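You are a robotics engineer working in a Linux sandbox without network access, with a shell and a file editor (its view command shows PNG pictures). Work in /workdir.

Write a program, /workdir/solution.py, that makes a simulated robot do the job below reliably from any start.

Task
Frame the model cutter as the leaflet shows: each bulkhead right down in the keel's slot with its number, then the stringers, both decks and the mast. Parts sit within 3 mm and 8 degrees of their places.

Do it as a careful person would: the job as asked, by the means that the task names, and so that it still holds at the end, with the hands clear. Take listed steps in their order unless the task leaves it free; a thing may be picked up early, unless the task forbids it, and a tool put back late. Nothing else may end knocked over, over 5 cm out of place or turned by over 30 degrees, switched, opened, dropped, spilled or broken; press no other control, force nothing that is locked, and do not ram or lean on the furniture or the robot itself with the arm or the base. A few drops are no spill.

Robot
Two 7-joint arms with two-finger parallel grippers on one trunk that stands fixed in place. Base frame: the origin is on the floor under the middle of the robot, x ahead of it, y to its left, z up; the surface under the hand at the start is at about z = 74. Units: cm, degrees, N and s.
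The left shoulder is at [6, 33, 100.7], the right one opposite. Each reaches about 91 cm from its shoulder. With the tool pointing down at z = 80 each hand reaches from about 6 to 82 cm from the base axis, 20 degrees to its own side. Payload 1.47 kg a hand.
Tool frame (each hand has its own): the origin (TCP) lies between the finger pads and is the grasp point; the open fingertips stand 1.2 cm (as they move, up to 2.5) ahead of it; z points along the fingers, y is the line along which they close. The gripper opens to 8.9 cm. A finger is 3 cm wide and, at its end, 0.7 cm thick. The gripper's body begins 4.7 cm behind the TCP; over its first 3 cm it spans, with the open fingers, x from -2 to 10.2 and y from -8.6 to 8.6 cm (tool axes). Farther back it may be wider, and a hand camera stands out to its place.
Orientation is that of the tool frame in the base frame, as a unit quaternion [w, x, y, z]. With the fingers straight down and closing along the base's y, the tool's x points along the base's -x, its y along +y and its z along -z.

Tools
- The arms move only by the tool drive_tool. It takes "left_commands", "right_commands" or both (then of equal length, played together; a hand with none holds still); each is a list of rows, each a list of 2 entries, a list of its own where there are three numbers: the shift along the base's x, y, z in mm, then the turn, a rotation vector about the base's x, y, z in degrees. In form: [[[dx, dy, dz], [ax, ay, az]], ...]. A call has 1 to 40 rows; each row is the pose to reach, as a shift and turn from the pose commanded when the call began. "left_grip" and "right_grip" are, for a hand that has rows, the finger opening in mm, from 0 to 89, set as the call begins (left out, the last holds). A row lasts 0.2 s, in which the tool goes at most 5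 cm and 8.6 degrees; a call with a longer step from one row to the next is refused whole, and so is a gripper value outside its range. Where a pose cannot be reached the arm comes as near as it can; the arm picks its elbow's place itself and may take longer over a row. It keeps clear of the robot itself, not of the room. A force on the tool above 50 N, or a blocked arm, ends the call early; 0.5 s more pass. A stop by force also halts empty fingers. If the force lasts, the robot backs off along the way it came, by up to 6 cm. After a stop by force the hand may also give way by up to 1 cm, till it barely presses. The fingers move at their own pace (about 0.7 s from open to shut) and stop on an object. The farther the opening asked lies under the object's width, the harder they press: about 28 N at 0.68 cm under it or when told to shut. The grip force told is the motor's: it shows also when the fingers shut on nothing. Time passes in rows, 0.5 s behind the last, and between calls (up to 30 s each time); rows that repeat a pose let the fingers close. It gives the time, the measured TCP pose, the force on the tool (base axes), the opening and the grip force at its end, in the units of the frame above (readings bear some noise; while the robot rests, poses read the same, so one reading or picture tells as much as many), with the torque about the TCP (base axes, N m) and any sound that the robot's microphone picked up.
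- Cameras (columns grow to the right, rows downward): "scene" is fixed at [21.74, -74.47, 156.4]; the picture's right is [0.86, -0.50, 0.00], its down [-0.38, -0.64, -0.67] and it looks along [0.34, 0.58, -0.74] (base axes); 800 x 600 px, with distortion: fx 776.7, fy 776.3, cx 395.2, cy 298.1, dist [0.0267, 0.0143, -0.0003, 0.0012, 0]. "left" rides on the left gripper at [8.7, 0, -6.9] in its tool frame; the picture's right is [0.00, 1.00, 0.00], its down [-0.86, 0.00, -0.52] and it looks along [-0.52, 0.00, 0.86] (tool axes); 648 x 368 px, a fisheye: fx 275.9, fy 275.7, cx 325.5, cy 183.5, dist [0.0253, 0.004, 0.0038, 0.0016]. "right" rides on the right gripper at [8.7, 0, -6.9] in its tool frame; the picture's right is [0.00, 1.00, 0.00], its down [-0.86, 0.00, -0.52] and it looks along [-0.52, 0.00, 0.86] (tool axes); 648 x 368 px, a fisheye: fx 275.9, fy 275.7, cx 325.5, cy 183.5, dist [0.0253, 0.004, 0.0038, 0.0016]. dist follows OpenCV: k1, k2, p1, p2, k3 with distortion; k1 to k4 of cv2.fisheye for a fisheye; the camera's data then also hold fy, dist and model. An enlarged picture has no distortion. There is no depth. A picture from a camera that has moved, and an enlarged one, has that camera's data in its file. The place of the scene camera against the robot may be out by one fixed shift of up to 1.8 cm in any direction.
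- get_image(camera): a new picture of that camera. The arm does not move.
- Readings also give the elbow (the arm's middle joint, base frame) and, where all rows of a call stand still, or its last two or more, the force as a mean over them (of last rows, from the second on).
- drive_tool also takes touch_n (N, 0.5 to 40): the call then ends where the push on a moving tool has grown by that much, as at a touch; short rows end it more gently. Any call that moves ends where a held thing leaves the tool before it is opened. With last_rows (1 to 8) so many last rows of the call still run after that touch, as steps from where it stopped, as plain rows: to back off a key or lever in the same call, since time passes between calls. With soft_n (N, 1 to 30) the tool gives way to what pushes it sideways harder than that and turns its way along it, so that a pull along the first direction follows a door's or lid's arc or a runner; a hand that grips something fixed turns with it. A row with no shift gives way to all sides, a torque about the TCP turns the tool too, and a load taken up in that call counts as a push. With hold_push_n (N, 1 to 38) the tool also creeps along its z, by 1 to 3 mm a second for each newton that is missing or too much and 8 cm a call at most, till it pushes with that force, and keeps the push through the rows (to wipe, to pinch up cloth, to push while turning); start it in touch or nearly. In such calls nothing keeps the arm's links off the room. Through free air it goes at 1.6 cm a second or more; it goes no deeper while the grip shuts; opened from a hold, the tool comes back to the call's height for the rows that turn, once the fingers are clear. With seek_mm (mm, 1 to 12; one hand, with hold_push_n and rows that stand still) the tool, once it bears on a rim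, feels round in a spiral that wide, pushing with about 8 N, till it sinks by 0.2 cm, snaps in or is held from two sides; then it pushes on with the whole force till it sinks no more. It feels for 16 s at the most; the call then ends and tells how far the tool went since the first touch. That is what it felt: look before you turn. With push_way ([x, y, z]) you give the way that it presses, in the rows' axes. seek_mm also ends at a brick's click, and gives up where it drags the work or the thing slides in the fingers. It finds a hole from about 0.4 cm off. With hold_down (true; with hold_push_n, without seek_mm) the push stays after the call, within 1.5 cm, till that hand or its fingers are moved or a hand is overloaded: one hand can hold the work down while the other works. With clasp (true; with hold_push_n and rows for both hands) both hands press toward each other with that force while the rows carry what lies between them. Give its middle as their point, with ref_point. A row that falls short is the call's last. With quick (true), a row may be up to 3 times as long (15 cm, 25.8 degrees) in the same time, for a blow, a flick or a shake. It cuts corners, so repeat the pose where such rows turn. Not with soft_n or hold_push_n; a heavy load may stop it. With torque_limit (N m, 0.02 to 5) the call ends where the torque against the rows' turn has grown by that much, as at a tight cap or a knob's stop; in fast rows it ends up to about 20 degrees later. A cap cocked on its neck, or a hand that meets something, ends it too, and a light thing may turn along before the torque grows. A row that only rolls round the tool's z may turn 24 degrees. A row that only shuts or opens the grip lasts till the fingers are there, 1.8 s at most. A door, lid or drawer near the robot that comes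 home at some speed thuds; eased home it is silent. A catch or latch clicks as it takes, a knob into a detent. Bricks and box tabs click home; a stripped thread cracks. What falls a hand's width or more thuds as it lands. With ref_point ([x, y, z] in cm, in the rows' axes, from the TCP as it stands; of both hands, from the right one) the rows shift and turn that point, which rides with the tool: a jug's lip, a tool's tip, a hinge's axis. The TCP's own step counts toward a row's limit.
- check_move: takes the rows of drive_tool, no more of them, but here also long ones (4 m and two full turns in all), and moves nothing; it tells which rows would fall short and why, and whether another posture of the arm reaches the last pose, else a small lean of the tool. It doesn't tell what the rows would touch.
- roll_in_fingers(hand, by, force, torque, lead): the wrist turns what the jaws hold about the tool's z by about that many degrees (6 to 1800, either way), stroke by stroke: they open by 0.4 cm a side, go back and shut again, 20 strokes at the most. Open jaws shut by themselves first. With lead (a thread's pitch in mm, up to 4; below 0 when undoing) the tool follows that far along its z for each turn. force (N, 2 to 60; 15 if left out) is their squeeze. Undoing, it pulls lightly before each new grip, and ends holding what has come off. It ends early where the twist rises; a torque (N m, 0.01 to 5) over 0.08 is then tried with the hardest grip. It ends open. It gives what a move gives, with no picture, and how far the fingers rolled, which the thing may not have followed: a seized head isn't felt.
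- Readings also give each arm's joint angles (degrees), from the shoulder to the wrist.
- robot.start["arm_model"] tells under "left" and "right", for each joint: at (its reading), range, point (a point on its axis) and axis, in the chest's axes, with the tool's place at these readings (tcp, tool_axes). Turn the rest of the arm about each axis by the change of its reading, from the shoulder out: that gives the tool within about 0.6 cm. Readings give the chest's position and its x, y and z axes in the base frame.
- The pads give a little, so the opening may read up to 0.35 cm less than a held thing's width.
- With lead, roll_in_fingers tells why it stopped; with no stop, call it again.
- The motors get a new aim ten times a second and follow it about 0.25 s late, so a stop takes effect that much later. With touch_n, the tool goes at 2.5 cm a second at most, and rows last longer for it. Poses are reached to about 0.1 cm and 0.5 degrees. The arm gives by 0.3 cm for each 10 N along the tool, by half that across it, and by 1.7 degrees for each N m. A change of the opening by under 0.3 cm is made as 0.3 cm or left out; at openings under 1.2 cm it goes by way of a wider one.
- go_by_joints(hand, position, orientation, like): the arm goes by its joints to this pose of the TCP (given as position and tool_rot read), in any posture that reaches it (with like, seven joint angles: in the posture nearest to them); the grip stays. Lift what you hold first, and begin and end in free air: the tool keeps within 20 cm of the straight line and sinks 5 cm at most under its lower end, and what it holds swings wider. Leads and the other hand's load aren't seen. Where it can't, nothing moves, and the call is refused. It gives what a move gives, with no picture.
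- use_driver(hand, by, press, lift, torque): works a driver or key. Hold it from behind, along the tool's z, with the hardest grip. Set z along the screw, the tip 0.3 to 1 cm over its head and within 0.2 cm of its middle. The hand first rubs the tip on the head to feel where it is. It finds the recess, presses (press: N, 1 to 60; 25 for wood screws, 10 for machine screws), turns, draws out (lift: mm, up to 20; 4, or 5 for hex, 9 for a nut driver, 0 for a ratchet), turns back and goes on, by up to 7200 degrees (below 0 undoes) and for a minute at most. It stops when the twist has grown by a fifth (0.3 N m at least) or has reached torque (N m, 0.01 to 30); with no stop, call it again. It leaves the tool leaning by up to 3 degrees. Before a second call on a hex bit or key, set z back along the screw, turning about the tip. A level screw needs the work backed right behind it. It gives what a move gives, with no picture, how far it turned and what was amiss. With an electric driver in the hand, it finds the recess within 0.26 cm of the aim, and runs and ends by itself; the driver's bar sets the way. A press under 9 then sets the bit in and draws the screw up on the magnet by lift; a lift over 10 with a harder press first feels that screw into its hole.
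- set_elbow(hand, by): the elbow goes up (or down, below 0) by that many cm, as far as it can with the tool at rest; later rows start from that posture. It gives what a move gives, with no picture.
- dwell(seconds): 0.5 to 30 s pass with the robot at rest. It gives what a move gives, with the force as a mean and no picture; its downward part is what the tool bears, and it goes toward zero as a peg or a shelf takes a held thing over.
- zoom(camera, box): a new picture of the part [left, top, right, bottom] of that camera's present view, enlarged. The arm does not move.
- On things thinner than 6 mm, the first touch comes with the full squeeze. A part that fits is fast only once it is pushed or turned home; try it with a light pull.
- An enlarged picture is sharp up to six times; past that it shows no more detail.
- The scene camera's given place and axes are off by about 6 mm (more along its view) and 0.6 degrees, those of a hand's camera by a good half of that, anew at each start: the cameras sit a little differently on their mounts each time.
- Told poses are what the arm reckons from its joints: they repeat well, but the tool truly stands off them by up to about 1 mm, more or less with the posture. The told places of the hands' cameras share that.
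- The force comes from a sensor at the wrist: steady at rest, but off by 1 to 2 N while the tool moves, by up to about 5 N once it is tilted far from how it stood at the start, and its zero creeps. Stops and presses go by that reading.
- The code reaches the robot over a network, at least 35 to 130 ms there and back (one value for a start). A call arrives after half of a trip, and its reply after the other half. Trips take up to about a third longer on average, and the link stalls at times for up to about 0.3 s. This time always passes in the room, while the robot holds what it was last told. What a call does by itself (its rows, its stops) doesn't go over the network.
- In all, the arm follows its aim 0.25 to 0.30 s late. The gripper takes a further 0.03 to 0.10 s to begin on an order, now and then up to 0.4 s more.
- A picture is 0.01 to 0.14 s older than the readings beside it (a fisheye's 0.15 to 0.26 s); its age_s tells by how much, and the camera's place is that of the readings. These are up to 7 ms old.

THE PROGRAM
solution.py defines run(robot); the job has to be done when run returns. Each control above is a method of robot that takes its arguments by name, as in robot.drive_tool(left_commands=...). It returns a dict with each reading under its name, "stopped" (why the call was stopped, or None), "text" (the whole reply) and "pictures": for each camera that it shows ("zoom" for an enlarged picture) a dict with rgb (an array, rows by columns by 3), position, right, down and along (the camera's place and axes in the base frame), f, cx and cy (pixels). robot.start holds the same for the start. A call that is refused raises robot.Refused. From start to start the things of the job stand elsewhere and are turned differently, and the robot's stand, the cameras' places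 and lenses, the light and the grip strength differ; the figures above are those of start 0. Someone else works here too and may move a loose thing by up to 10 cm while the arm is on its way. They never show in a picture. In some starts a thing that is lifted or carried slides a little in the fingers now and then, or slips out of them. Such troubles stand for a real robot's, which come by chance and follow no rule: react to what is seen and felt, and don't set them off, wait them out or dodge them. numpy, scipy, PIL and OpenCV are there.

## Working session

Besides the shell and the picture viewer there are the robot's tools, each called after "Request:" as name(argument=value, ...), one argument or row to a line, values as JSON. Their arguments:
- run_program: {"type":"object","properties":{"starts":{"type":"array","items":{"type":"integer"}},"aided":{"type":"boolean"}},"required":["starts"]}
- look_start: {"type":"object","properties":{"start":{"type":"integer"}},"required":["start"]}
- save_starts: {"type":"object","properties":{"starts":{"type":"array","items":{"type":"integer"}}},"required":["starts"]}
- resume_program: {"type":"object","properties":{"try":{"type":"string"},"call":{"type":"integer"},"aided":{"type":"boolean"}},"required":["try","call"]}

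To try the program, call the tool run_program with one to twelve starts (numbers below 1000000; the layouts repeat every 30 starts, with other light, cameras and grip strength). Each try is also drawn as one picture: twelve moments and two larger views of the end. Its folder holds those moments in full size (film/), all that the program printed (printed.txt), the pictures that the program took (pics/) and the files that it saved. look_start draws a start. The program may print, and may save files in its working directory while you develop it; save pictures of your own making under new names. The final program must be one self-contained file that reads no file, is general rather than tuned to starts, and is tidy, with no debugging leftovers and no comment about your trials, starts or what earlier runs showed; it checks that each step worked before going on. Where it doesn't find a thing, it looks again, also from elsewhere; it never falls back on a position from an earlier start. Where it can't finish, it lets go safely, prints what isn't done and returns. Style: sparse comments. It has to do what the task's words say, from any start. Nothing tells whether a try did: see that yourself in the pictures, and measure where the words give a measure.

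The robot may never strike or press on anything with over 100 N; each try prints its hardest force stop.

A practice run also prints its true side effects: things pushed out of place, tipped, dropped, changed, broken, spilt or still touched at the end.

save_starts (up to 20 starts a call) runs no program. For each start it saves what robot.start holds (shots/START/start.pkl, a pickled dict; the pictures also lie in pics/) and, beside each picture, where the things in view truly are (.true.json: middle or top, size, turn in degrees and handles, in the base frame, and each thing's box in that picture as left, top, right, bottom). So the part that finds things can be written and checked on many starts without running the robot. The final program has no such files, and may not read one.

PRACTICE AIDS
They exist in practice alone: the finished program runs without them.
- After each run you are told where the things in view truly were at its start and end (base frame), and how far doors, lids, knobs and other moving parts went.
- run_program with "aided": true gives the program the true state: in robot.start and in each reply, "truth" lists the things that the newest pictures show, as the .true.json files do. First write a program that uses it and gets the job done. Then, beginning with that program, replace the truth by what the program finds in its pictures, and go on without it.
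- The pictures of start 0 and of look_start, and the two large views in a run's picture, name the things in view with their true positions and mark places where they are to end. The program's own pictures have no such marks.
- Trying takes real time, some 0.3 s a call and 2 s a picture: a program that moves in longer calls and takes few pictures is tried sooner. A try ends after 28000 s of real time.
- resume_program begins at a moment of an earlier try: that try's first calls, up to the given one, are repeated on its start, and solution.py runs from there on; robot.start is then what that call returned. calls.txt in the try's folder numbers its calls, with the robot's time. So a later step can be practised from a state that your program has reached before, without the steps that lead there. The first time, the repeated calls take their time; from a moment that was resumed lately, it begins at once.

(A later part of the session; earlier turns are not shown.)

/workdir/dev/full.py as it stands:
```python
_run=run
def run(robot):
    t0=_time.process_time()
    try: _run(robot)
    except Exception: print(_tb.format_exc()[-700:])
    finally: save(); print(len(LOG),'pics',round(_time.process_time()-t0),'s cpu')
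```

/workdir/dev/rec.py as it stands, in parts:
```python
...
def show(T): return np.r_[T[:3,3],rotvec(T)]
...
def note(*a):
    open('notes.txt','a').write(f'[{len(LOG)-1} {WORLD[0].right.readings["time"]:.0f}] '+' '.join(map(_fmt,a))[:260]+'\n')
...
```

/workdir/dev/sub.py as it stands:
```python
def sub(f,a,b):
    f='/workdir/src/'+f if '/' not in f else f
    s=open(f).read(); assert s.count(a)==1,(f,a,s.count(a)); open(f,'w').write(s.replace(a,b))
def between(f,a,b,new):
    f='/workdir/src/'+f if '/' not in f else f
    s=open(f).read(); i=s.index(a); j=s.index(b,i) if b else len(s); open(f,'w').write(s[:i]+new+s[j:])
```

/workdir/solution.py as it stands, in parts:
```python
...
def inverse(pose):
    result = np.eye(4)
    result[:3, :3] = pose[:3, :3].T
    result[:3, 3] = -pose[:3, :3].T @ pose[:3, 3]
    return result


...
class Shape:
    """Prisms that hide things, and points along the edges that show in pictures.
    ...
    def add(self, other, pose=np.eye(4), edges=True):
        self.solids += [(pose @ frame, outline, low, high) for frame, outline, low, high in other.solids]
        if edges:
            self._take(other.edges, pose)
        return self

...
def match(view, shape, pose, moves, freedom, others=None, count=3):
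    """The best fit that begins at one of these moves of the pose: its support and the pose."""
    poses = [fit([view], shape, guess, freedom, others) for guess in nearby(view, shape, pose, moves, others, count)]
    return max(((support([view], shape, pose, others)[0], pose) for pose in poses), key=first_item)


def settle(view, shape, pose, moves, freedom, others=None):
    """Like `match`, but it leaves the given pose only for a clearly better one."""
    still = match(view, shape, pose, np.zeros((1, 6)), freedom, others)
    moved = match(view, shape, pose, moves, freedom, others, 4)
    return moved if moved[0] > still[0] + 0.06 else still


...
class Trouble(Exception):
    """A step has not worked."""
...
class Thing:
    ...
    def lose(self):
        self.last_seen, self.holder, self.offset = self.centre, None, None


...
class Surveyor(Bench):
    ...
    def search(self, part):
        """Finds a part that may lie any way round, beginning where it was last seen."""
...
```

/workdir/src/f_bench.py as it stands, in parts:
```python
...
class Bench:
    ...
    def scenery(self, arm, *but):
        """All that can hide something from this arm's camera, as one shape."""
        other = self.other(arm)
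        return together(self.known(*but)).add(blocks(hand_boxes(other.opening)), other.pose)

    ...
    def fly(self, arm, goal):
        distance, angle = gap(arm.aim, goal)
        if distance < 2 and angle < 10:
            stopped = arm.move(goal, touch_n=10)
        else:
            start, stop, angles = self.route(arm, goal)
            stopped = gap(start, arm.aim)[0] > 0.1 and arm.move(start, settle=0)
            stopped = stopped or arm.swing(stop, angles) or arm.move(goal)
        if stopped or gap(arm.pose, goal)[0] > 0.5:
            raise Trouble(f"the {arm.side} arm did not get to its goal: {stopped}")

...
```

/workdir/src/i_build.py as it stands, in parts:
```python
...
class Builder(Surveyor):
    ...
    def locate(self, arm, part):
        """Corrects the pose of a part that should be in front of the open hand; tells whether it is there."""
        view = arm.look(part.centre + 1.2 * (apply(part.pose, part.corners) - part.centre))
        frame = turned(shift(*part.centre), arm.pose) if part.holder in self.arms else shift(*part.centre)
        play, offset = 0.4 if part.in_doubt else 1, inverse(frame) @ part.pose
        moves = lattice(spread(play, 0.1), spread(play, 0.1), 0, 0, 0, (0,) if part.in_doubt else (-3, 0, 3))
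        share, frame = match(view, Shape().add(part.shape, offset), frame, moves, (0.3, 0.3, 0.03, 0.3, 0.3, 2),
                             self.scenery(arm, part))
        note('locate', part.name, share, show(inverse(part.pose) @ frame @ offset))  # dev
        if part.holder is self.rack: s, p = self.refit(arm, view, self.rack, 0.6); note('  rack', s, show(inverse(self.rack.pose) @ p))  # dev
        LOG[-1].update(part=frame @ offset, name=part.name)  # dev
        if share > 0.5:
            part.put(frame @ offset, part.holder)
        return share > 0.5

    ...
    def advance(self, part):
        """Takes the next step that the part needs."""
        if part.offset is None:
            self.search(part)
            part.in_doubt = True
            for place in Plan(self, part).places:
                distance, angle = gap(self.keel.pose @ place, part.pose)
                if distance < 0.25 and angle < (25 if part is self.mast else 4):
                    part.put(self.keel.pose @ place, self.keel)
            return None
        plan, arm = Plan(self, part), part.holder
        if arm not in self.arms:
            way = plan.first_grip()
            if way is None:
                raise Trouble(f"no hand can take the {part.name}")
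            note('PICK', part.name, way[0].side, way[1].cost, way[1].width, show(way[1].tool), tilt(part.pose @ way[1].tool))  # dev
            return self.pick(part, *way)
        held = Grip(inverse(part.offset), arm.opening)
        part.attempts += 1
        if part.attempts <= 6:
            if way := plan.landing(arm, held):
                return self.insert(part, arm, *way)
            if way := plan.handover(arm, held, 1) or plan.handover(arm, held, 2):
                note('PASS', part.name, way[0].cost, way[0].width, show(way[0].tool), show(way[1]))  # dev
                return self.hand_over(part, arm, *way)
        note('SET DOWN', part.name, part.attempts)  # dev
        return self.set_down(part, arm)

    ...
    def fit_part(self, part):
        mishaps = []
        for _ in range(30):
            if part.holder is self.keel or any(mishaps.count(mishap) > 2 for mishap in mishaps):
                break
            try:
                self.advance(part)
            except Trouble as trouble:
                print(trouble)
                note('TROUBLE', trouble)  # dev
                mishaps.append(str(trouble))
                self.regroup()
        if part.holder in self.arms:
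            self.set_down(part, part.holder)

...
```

View /workdir/dev/m.png

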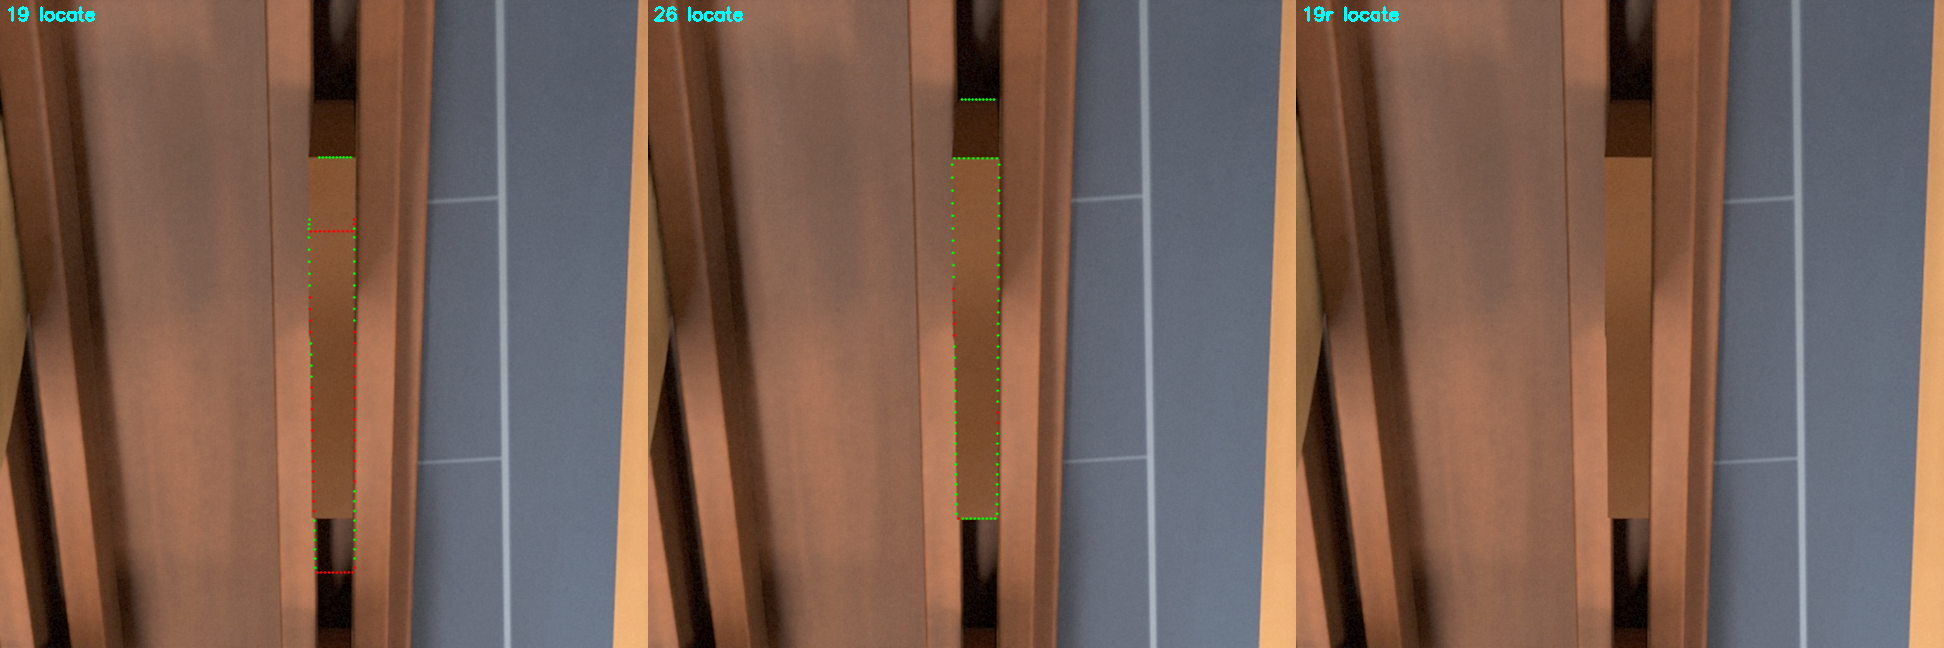

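```bash
cd /workdir; python - <<'EOF'
exec(open('/workdir/dev/sub.py').read())
sub('i_build.py','''        share, frame = match(view, Shape().add(part.shape, offset), frame, moves, (0.3, 0.3, 0.03, 0.3, 0.3, 2),
                             self.scenery(arm, part))''','''        share, frame = settle(view, Shape().add(part.shape, offset), frame, moves, (0.3, 0.3, 0.03, 0.3, 0.3, 2),
                              self.scenery(arm, part))''')
sub('i_build.py','''            if way is None:
                raise''','''            if way is None:
                part.lose()
                raise''')
sub('i_build.py','mishaps.count(mishap) > 2','mishaps.count(mishap) > 3')
sub('f_bench.py','''            raise Trouble(f"the {arm.side} arm did not get to its goal: {stopped}")''','''            note('short', stopped, show(inverse(goal) @ arm.pose), arm.angles)  # dev
            raise Trouble(f"the {arm.side} arm did not get to its goal")''')
EOF
cat > dev/sm.py <<'EOF'
import sys,re,glob
for d in sorted(glob.glob(f'/workdir/runs/{sys.argv[1]}_start{sys.argv[2] if len(sys.argv)>2 else "*"}')):
    print('==',d[14:]); low={}
    for l in open(d+'/notes.txt'):
        l=l.rstrip(); w=l.split('] ',1)[1].split()
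        if w[0] in('spot','calibrate'): continue
        m=re.search(r' (\d\.\d\d) \[([^\]]*)\]$',l)
        if w[0] in('locate','rack','held','keel','SEATED') and m:
            v=list(map(float,m[2].split())); s=float(m[1]); k=w[0]
            if s>.62 and max(map(abs,v[:3]))<(.2 if k in('held','SEATED') else .35): low[k]=min(low.get(k,1),s); continue
        if w[0]=='rack' and not m: continue
        if w[0]=='PICK' and l.endswith(' 0.00') and float(l.split('[')[-2].split()[-2])<2.1: continue
        if w[0]=='grasp' and w[1]=='None' and abs(float(w[2])-float(w[3]))<.1: continue
        if w[0]=='push':
            v=re.findall(r'\[([^\]]*)\]',l); drop=float(w[3])
            if v[1]=='0 0' and abs(float(v[2].split()[2])-drop)<.15: continue
        if w[0]=='press' and abs(float(w[3])) <.25: continue
        print(l[:170])
    print(low)
EOF
cat src/*.py dev/rec.py dev/full.py > solution.py
```

```text
(no output)
```

Request:
run_program(
  starts=[4,16,3,22,1,14],
)

```text
start 4: the program ran to its end; ended at 2836 s after 1298 calls; force stops 0; side effects: none; picture: runs/020_start4/film.png
truly, at the start (base frame, cm): cutter keel middle [57.0, -16.6, 78.6], turned -87.0 degrees; number one bulkhead middle [30.3, -15.2, 77.6], turned -87.0 degrees; number two bulkhead middle [39.9, -14.6, 78.1], turned -87.0 degrees; number three bulkhead middle [34.4, -3.1, 78.0], turned -87.0 degrees; number four bulkhead middle [35.8, -26.7, 78.0], turned -87.0 degrees; number five bulkhead middle [40.5, -26.4, 78.0], turned -87.0 degrees; number six bulkhead middle [29.6, -3.4, 78.0], turned -87.0 degrees; number seven bulkhead middle [39.2, -2.8, 77.9], turned -87.0 degrees; number eight bulkhead middle [31.0, -26.9, 78.1], turned -87.0 degrees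; number nine bulkhead middle [35.1, -14.9, 77.5], turned -87.0 degrees; stringer middle [68.0, 9.5, 74.7], turned 12.0 degrees; stringer middle [62.5, -43.0, 74.7], turned -179.0 degrees; pointed fore deck middle [43.9, 13.6, 74.9], turned 89.0 degrees; blunt aft deck middle [36.2, -45.4, 74.9], turned 126.0 degrees; wooden mast middle [41.0, -33.6, 82.3], turned 93.0 degrees; mast middle [44.4, 24.8, 80.5], turned -90.0 degrees
truly, at the end (base frame, cm): cutter keel middle [57.0, -16.6, 78.6], turned -87.0 degrees; number one bulkhead middle [56.3, -0.6, 80.4], turned -177.0 degrees; number two bulkhead middle [56.5, -4.6, 80.4], turned -177.0 degrees; number three bulkhead middle [56.7, -8.6, 80.0], turned -177.0 degrees; number four bulkhead middle [56.9, -12.6, 80.0], turned 3.0 degrees; number five bulkhead middle [57.0, -16.6, 80.0], turned 4.0 degrees; number six bulkhead middle [57.2, -20.6, 80.0], turned 5.0 degrees; number seven bulkhead middle [57.4, -24.6, 80.0], turned 5.0 degrees; number eight bulkhead middle [57.6, -28.6, 80.5], turned -177.0 degrees; number nine bulkhead middle [57.8, -32.6, 80.4], turned 3.0 degrees; stringer middle [54.3, -16.9, 83.2], turned -87.0 degrees; stringer middle [59.8, -16.4, 83.2], turned -87.0 degrees; pointed fore deck middle [43.9, 13.6, 74.9], turned 89.0 degrees; blunt aft deck middle [36.2, -45.4, 74.9], turned 126.0 degrees; wooden mast middle [40.8, -33.6, 82.3], turned 93.0 degrees; funnel middle [36.3, 47.7, 76.7], turned 90.0 degrees
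the bulkhead 4 was not lifted: stopped in row 6 (right hand): the held thing left the tool; the commanded pose is now the measured one
the first stringer is not as it was
the first stringer does not show in its place
no hand can take the first stringer
no hand can take the first stringer
no hand can take the first stringer
no hand can take the first stringer
no hand can take the first stringer
the first stringer is not as it was
no hand can take the first stringer
the first stringer is not as it was
no hand can take the first stringer
the first stringer is not as it was
no hand can take the first stringer
the second stringer does not show in its place
the first stringer is not as it was
the first stringer is not as it was
the first stringer is not as it was
the first stringer is not as it was
the first stringer is not as it was
no hand can take the first stringer
no hand can take the first stringer
no hand can take the first stringer
no hand can take the first stringer
giving up: a part cannot be fitted
not done: first stringer, fore deck, aft deck, mast
339 pics 674 s cpu

start 16: the program ran to its end; ended at 919 s after 453 calls; force stops 0; side effects: none; picture: runs/020_start16/film.png
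truly, at the start (base frame, cm): cutter keel middle [51.6, -16.7, 78.6], turned -88.0 degrees; number one bulkhead middle [25.9, -14.5, 77.6], turned -92.0 degrees; number two bulkhead middle [35.5, -14.9, 78.1], turned -92.0 degrees; number three bulkhead middle [31.1, -2.9, 78.0], turned -92.0 degrees; number four bulkhead middle [30.3, -26.5, 78.0], turned -92.0 degrees; number five bulkhead middle [35.1, -26.7, 78.0], turned -92.0 degrees; number six bulkhead middle [26.3, -2.8, 78.0], turned -92.0 degrees; number seven bulkhead middle [35.8, -3.1, 77.9], turned -92.0 degrees; number eight bulkhead middle [25.5, -26.3, 78.1], turned -92.0 degrees; number nine bulkhead middle [30.7, -14.7, 77.5], turned -92.0 degrees; stringer middle [42.0, 17.0, 74.7], turned -11.0 degrees; stringer middle [49.4, -44.2, 74.7], turned 0.0 degrees; pointed fore deck middle [26.5, 12.4, 74.9], turned -174.0 degrees; blunt aft deck middle [27.0, -41.2, 74.9], turned -97.0 degrees; wooden mast middle [34.8, -33.8, 82.3], turned 88.0 degrees; mast middle [39.4, 24.8, 80.5], turned -90.0 degrees
truly, at the end (base frame, cm): cutter keel middle [51.6, -16.7, 78.6], turned -88.0 degrees; number one bulkhead middle [51.0, -0.7, 80.4], turned -178.0 degrees; number two bulkhead middle [51.1, -4.7, 80.4], turned -178.0 degrees; number three bulkhead middle [51.3, -8.7, 80.0], turned -178.0 degrees; number four bulkhead middle [51.5, -12.7, 80.0], turned 3.0 degrees; number five bulkhead middle [51.6, -16.7, 80.0], turned 3.0 degrees; number six bulkhead middle [51.8, -20.7, 80.0], turned 3.0 degrees; number seven bulkhead middle [52.0, -24.7, 80.0], turned 3.0 degrees; number eight bulkhead middle [52.1, -28.7, 80.5], turned -177.0 degrees; number nine bulkhead middle [52.3, -32.7, 80.4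], turned 2.0 degrees; stringer middle [54.5, -16.6, 83.2], turned 92.0 degrees; stringer middle [48.9, -16.8, 83.2], turned -88.0 degrees; pointed fore deck middle [51.1, -1.8, 84.1], turned -87.0 degrees; blunt aft deck middle [52.3, -31.4, 84.1], turned -87.0 degrees; wooden mast middle [51.5, -14.7, 88.5], turned -160.0 degrees; funnel middle [31.3, 47.7, 76.7], turned 90.0 degrees
the cutter is framed
101 pics 125 s cpu

start 3: the program ran to its end; ended at 2171 s after 1056 calls; force stops 0; side effects: none; picture: runs/020_start3/film.png
truly, at the start (base frame, cm): cutter keel middle [63.9, -22.2, 78.6], turned -90.0 degrees; number one bulkhead middle [38.2, -19.5, 77.6], turned -79.0 degrees; number two bulkhead middle [47.6, -17.5, 78.1], turned -79.0 degrees; number three bulkhead middle [40.5, -6.9, 78.0], turned -79.0 degrees; number four bulkhead middle [45.2, -30.1, 78.0], turned -79.0 degrees; number five bulkhead middle [49.9, -29.1, 78.0], turned -79.0 degrees; number six bulkhead middle [35.8, -7.9, 78.0], turned -79.0 degrees; number seven bulkhead middle [45.2, -6.0, 77.9], turned -79.0 degrees; number eight bulkhead middle [40.5, -31.0, 78.1], turned -79.0 degrees; number nine bulkhead middle [42.9, -18.5, 77.5], turned -79.0 degrees; stringer middle [73.2, 6.6, 74.7], turned 164.0 degrees; stringer middle [55.9, -49.4, 74.7], turned -161.0 degrees; pointed fore deck middle [49.4, 7.4, 74.9], turned 111.0 degrees; blunt aft deck middle [40.5, -46.1, 74.9], turned 176.0 degrees; wooden mast middle [51.4, -36.2, 82.3], turned 101.0 degrees; mast middle [49.4, 19.8, 80.5], turned -90.0 degrees
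truly, at the end (base frame, cm): cutter keel middle [63.9, -22.2, 78.6], turned -90.0 degrees; number one bulkhead middle [63.9, -6.2, 80.4], turned -180.0 degrees; number two bulkhead middle [63.9, -10.2, 80.4], turned 180.0 degrees; number three bulkhead middle [63.9, -14.2, 80.0], turned -179.0 degrees; number four bulkhead middle [63.9, -18.2, 80.0], turned 0.0 degrees; number five bulkhead middle [63.9, -22.2, 80.0], turned -180.0 degrees; number six bulkhead middle [63.9, -26.2, 80.0], turned 0.0 degrees; number seven bulkhead middle [63.9, -30.2, 80.0], turned 0.0 degrees; number eight bulkhead middle [63.9, -34.2, 80.5], turned -180.0 degrees; number nine bulkhead middle [63.9, -38.2, 80.4], turned 0.0 degrees; stringer middle [66.7, -22.2, 83.2], turned 90.0 degrees; stringer middle [61.1, -22.1, 83.2], turned 90.0 degrees; pointed fore deck middle [63.9, -7.2, 84.1], turned -90.0 degrees; blunt aft deck middle [63.9, -36.9, 84.1], turned -90.0 degrees; wooden mast middle [63.9, -19.7, 88.5], turned -135.0 degrees; funnel middle [41.3, 42.7, 76.7], turned 90.0 degrees
the mast does not show in its place
the mast is not as it was
no hand can take the mast
no hand can take the mast
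no hand can take the mast
no hand can take the mast
no hand can take the mast
no hand can take the mast
no hand can take the mast
no hand can take the mast
no hand can take the mast
no hand can take the mast
no hand can take the mast
no hand can take the mast
no hand can take the mast
no hand can take the mast
no hand can take the mast
no hand can take the mast
giving up: a part cannot be fitted
not done: mast
280 pics 375 s cpu

start 22: the program ran to its end; ended at 1046 s after 534 calls; force stops 0; side effects: none; picture: runs/020_start22/film.png
truly, at the start (base frame, cm): cutter keel middle [66.3, -21.4, 78.6], turned -86.0 degrees; number one bulkhead middle [42.9, -16.4, 77.6], turned -94.0 degrees; number two bulkhead middle [52.5, -17.1, 78.1], turned -94.0 degrees; number three bulkhead middle [48.5, -5.0, 78.0], turned -94.0 degrees; number four bulkhead middle [46.8, -28.5, 78.0], turned -94.0 degrees; number five bulkhead middle [51.6, -28.9, 78.0], turned -94.0 degrees; number six bulkhead middle [43.7, -4.6, 78.0], turned -94.0 degrees; number seven bulkhead middle [53.3, -5.3, 77.9], turned -94.0 degrees; number eight bulkhead middle [42.0, -28.2, 78.1], turned -94.0 degrees; number nine bulkhead middle [47.7, -16.7, 77.5], turned -94.0 degrees; stringer middle [71.1, 12.8, 74.7], turned 136.0 degrees; stringer middle [68.9, -48.4, 74.7], turned 173.0 degrees; pointed fore deck middle [52.2, 8.7, 74.9], turned -42.0 degrees; blunt aft deck middle [39.6, -44.7, 74.9], turned -161.0 degrees; wooden mast middle [51.1, -36.0, 82.3], turned 86.0 degrees; mast middle [54.4, 19.8, 80.5], turned -90.0 degrees
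truly, at the end (base frame, cm): cutter keel middle [66.3, -21.4, 78.6], turned -86.0 degrees; number one bulkhead middle [65.1, -5.5, 80.4], turned -176.0 degrees; number two bulkhead middle [65.4, -9.4, 80.4], turned -176.0 degrees; number three bulkhead middle [65.7, -13.4, 80.0], turned -176.0 degrees; number four bulkhead middle [66.0, -17.5, 80.0], turned -176.0 degrees; number five bulkhead middle [66.3, -21.4, 80.0], turned -176.0 degrees; number six bulkhead middle [66.6, -25.4, 80.0], turned 4.0 degrees; number seven bulkhead middle [66.9, -29.4, 80.0], turned 4.0 degrees; number eight bulkhead middle [67.2, -33.4, 80.5], turned -176.0 degrees; number nine bulkhead middle [67.5, -37.4, 80.4], turned 5.0 degrees; stringer middle [69.1, -21.1, 83.2], turned -86.0 degrees; stringer middle [63.5, -21.7, 83.2], turned -86.0 degrees; pointed fore deck middle [65.2, -6.6, 84.1], turned -86.0 degrees; blunt aft deck middle [67.4, -36.1, 84.1], turned -86.0 degrees; wooden mast middle [66.1, -19.5, 88.5], turned -131.0 degrees; funnel middle [46.3, 42.7, 76.7], turned 90.0 degrees
the robot refused a move: it found no way there; nothing moved
the robot refused a move: it found no way there; nothing moved
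the robot refused a move: it found no way there; nothing moved
the robot refused a move: it found no way there; nothing moved
the cutter is framed
108 pics 129 s cpu

start 1: the program ran to its end; ended at 9014 s after 4339 calls; force stops 0; side effects: none; picture: runs/020_start1/film.png
truly, at the start (base frame, cm): cutter keel middle [62.5, -15.5, 78.6], turned -95.0 degrees; number one bulkhead middle [40.0, -15.7, 77.6], turned -90.0 degrees; number two bulkhead middle [49.6, -15.7, 78.1], turned -90.0 degrees; number three bulkhead middle [44.8, -3.9, 78.0], turned -90.0 degrees; number four bulkhead middle [44.8, -27.5, 78.0], turned -90.0 degrees; number five bulkhead middle [49.6, -27.5, 78.0], turned -90.0 degrees; number six bulkhead middle [40.0, -3.9, 78.0], turned -90.0 degrees; number seven bulkhead middle [49.6, -3.9, 77.9], turned -90.0 degrees; number eight bulkhead middle [40.0, -27.5, 78.1], turned -90.0 degrees; number nine bulkhead middle [44.8, -15.7, 77.5], turned -90.0 degrees; stringer middle [70.4, 17.5, 74.7], turned 175.0 degrees; stringer middle [64.4, -46.2, 74.7], turned -16.0 degrees; pointed fore deck middle [38.6, 10.2, 74.9], turned 36.0 degrees; blunt aft deck middle [39.4, -42.8, 74.9], turned -6.0 degrees; wooden mast middle [49.6, -34.7, 82.3], turned 90.0 degrees; mast middle [49.4, 24.8, 80.5], turned -90.0 degrees
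truly, at the end (base frame, cm): cutter keel middle [62.3, -15.6, 78.6], turned -96.0 degrees; number one bulkhead middle [63.9, 0.3, 80.4], turned -6.0 degrees; number two bulkhead middle [63.5, -3.6, 80.4], turned -6.0 degrees; number three bulkhead middle [63.1, -7.6, 80.0], turned 172.0 degrees; number four bulkhead middle [62.7, -11.6, 80.0], turned -6.0 degrees; number five bulkhead middle [62.3, -15.5, 80.0], turned -5.0 degrees; number six bulkhead middle [61.9, -19.6, 80.0], turned 174.0 degrees; number seven bulkhead middle [61.5, -23.5, 80.0], turned 174.0 degrees; number eight bulkhead middle [61.1, -27.5, 80.5], turned 174.0 degrees; number nine bulkhead middle [60.7, -31.5, 80.4], turned 174.0 degrees; stringer middle [59.3, -17.3, 83.2], turned 84.0 degrees; stringer middle [65.2, -15.8, 83.2], turned 84.0 degrees; pointed fore deck middle [38.6, 10.2, 74.9], turned 36.0 degrees; blunt aft deck middle [39.4, -42.8, 74.9], turned -6.0 degrees; wooden mast middle [49.6, -34.7, 82.3], turned 90.0 degrees; funnel middle [41.3, 47.7, 76.7], turned 90.0 degrees
the bulkhead 6 was not lifted: stopped in row 9 (right hand): the held thing left the tool; the commanded pose is now the measured one
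the bulkhead 6 has slipped out
the first stringer does not show in its place
no hand can take the first stringer
no hand can take the first stringer
no hand can take the first stringer
no hand can take the first stringer
the second stringer is not as it was
the second stringer is not as it was
no hand can take the first stringer
no hand can take the first stringer
no hand can take the first stringer
no hand can take the first stringer
no hand can take the first stringer
no hand can take the second stringer
no hand can take the second stringer
no hand can take the second stringer
no hand can take the second stringer
no hand can take the second stringer
no hand can take the second stringer
no hand can take the second stringer
no hand can take the second stringer
giving up: a part cannot be fitted
not done: second stringer, fore deck, aft deck, mast
867 pics 1774 s cpu

start 14: the program ran to its end; ended at 856 s after 431 calls; force stops 0; side effects: none; picture: runs/020_start14/film.png
truly, at the start (base frame, cm): cutter keel middle [69.3, -9.2, 78.6], turned -87.0 degrees; number one bulkhead middle [46.4, -9.6, 77.6], turned -88.0 degrees; number two bulkhead middle [56.0, -9.2, 78.1], turned -88.0 degrees; number three bulkhead middle [50.7, 2.4, 78.0], turned -88.0 degrees; number four bulkhead middle [51.7, -21.2, 78.0], turned -88.0 degrees; number five bulkhead middle [56.5, -21.0, 78.0], turned -88.0 degrees; number six bulkhead middle [45.9, 2.2, 78.0], turned -88.0 degrees; number seven bulkhead middle [55.5, 2.6, 77.9], turned -88.0 degrees; number eight bulkhead middle [46.9, -21.4, 78.1], turned -88.0 degrees; number nine bulkhead middle [51.2, -9.4, 77.5], turned -88.0 degrees; stringer middle [65.1, 19.9, 74.7], turned 27.0 degrees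; stringer middle [77.0, -35.2, 74.7], turned -178.0 degrees; pointed fore deck middle [43.7, 16.8, 74.9], turned 61.0 degrees; blunt aft deck middle [42.2, -40.0, 74.9], turned -105.0 degrees; wooden mast middle [56.8, -28.2, 82.3], turned 92.0 degrees; bulkhead rack middle [51.2, -10.8, 75.7], turned -88.0 degrees
truly, at the end (base frame, cm): cutter keel middle [69.3, -9.2, 78.6], turned -87.0 degrees; number one bulkhead middle [68.5, 6.7, 80.4], turned -177.0 degrees; number two bulkhead middle [68.7, 2.7, 80.4], turned -177.0 degrees; number three bulkhead middle [68.9, -1.2, 80.0], turned -177.0 degrees; number four bulkhead middle [69.1, -5.2, 80.0], turned 3.0 degrees; number five bulkhead middle [69.3, -9.3, 80.0], turned 3.0 degrees; number six bulkhead middle [69.5, -13.2, 80.0], turned -177.0 degrees; number seven bulkhead middle [69.8, -17.2, 80.0], turned 3.0 degrees; number eight bulkhead middle [70.0, -21.2, 80.5], turned -177.0 degrees; number nine bulkhead middle [70.2, -25.2, 80.4], turned 3.0 degrees; stringer middle [72.1, -9.1, 83.2], turned 93.0 degrees; stringer middle [66.6, -9.4, 83.2], turned -87.0 degrees; pointed fore deck middle [68.6, 5.6, 84.1], turned -87.0 degrees; blunt aft deck middle [70.1, -24.0, 84.1], turned -87.0 degrees; wooden mast middle [69.2, -7.2, 88.5], turned 90.0 degrees; safety goggles middle [20.0, -65.0, 98.7], turned -180.0 degrees
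the cutter is framed
89 pics 89 s cpu
```

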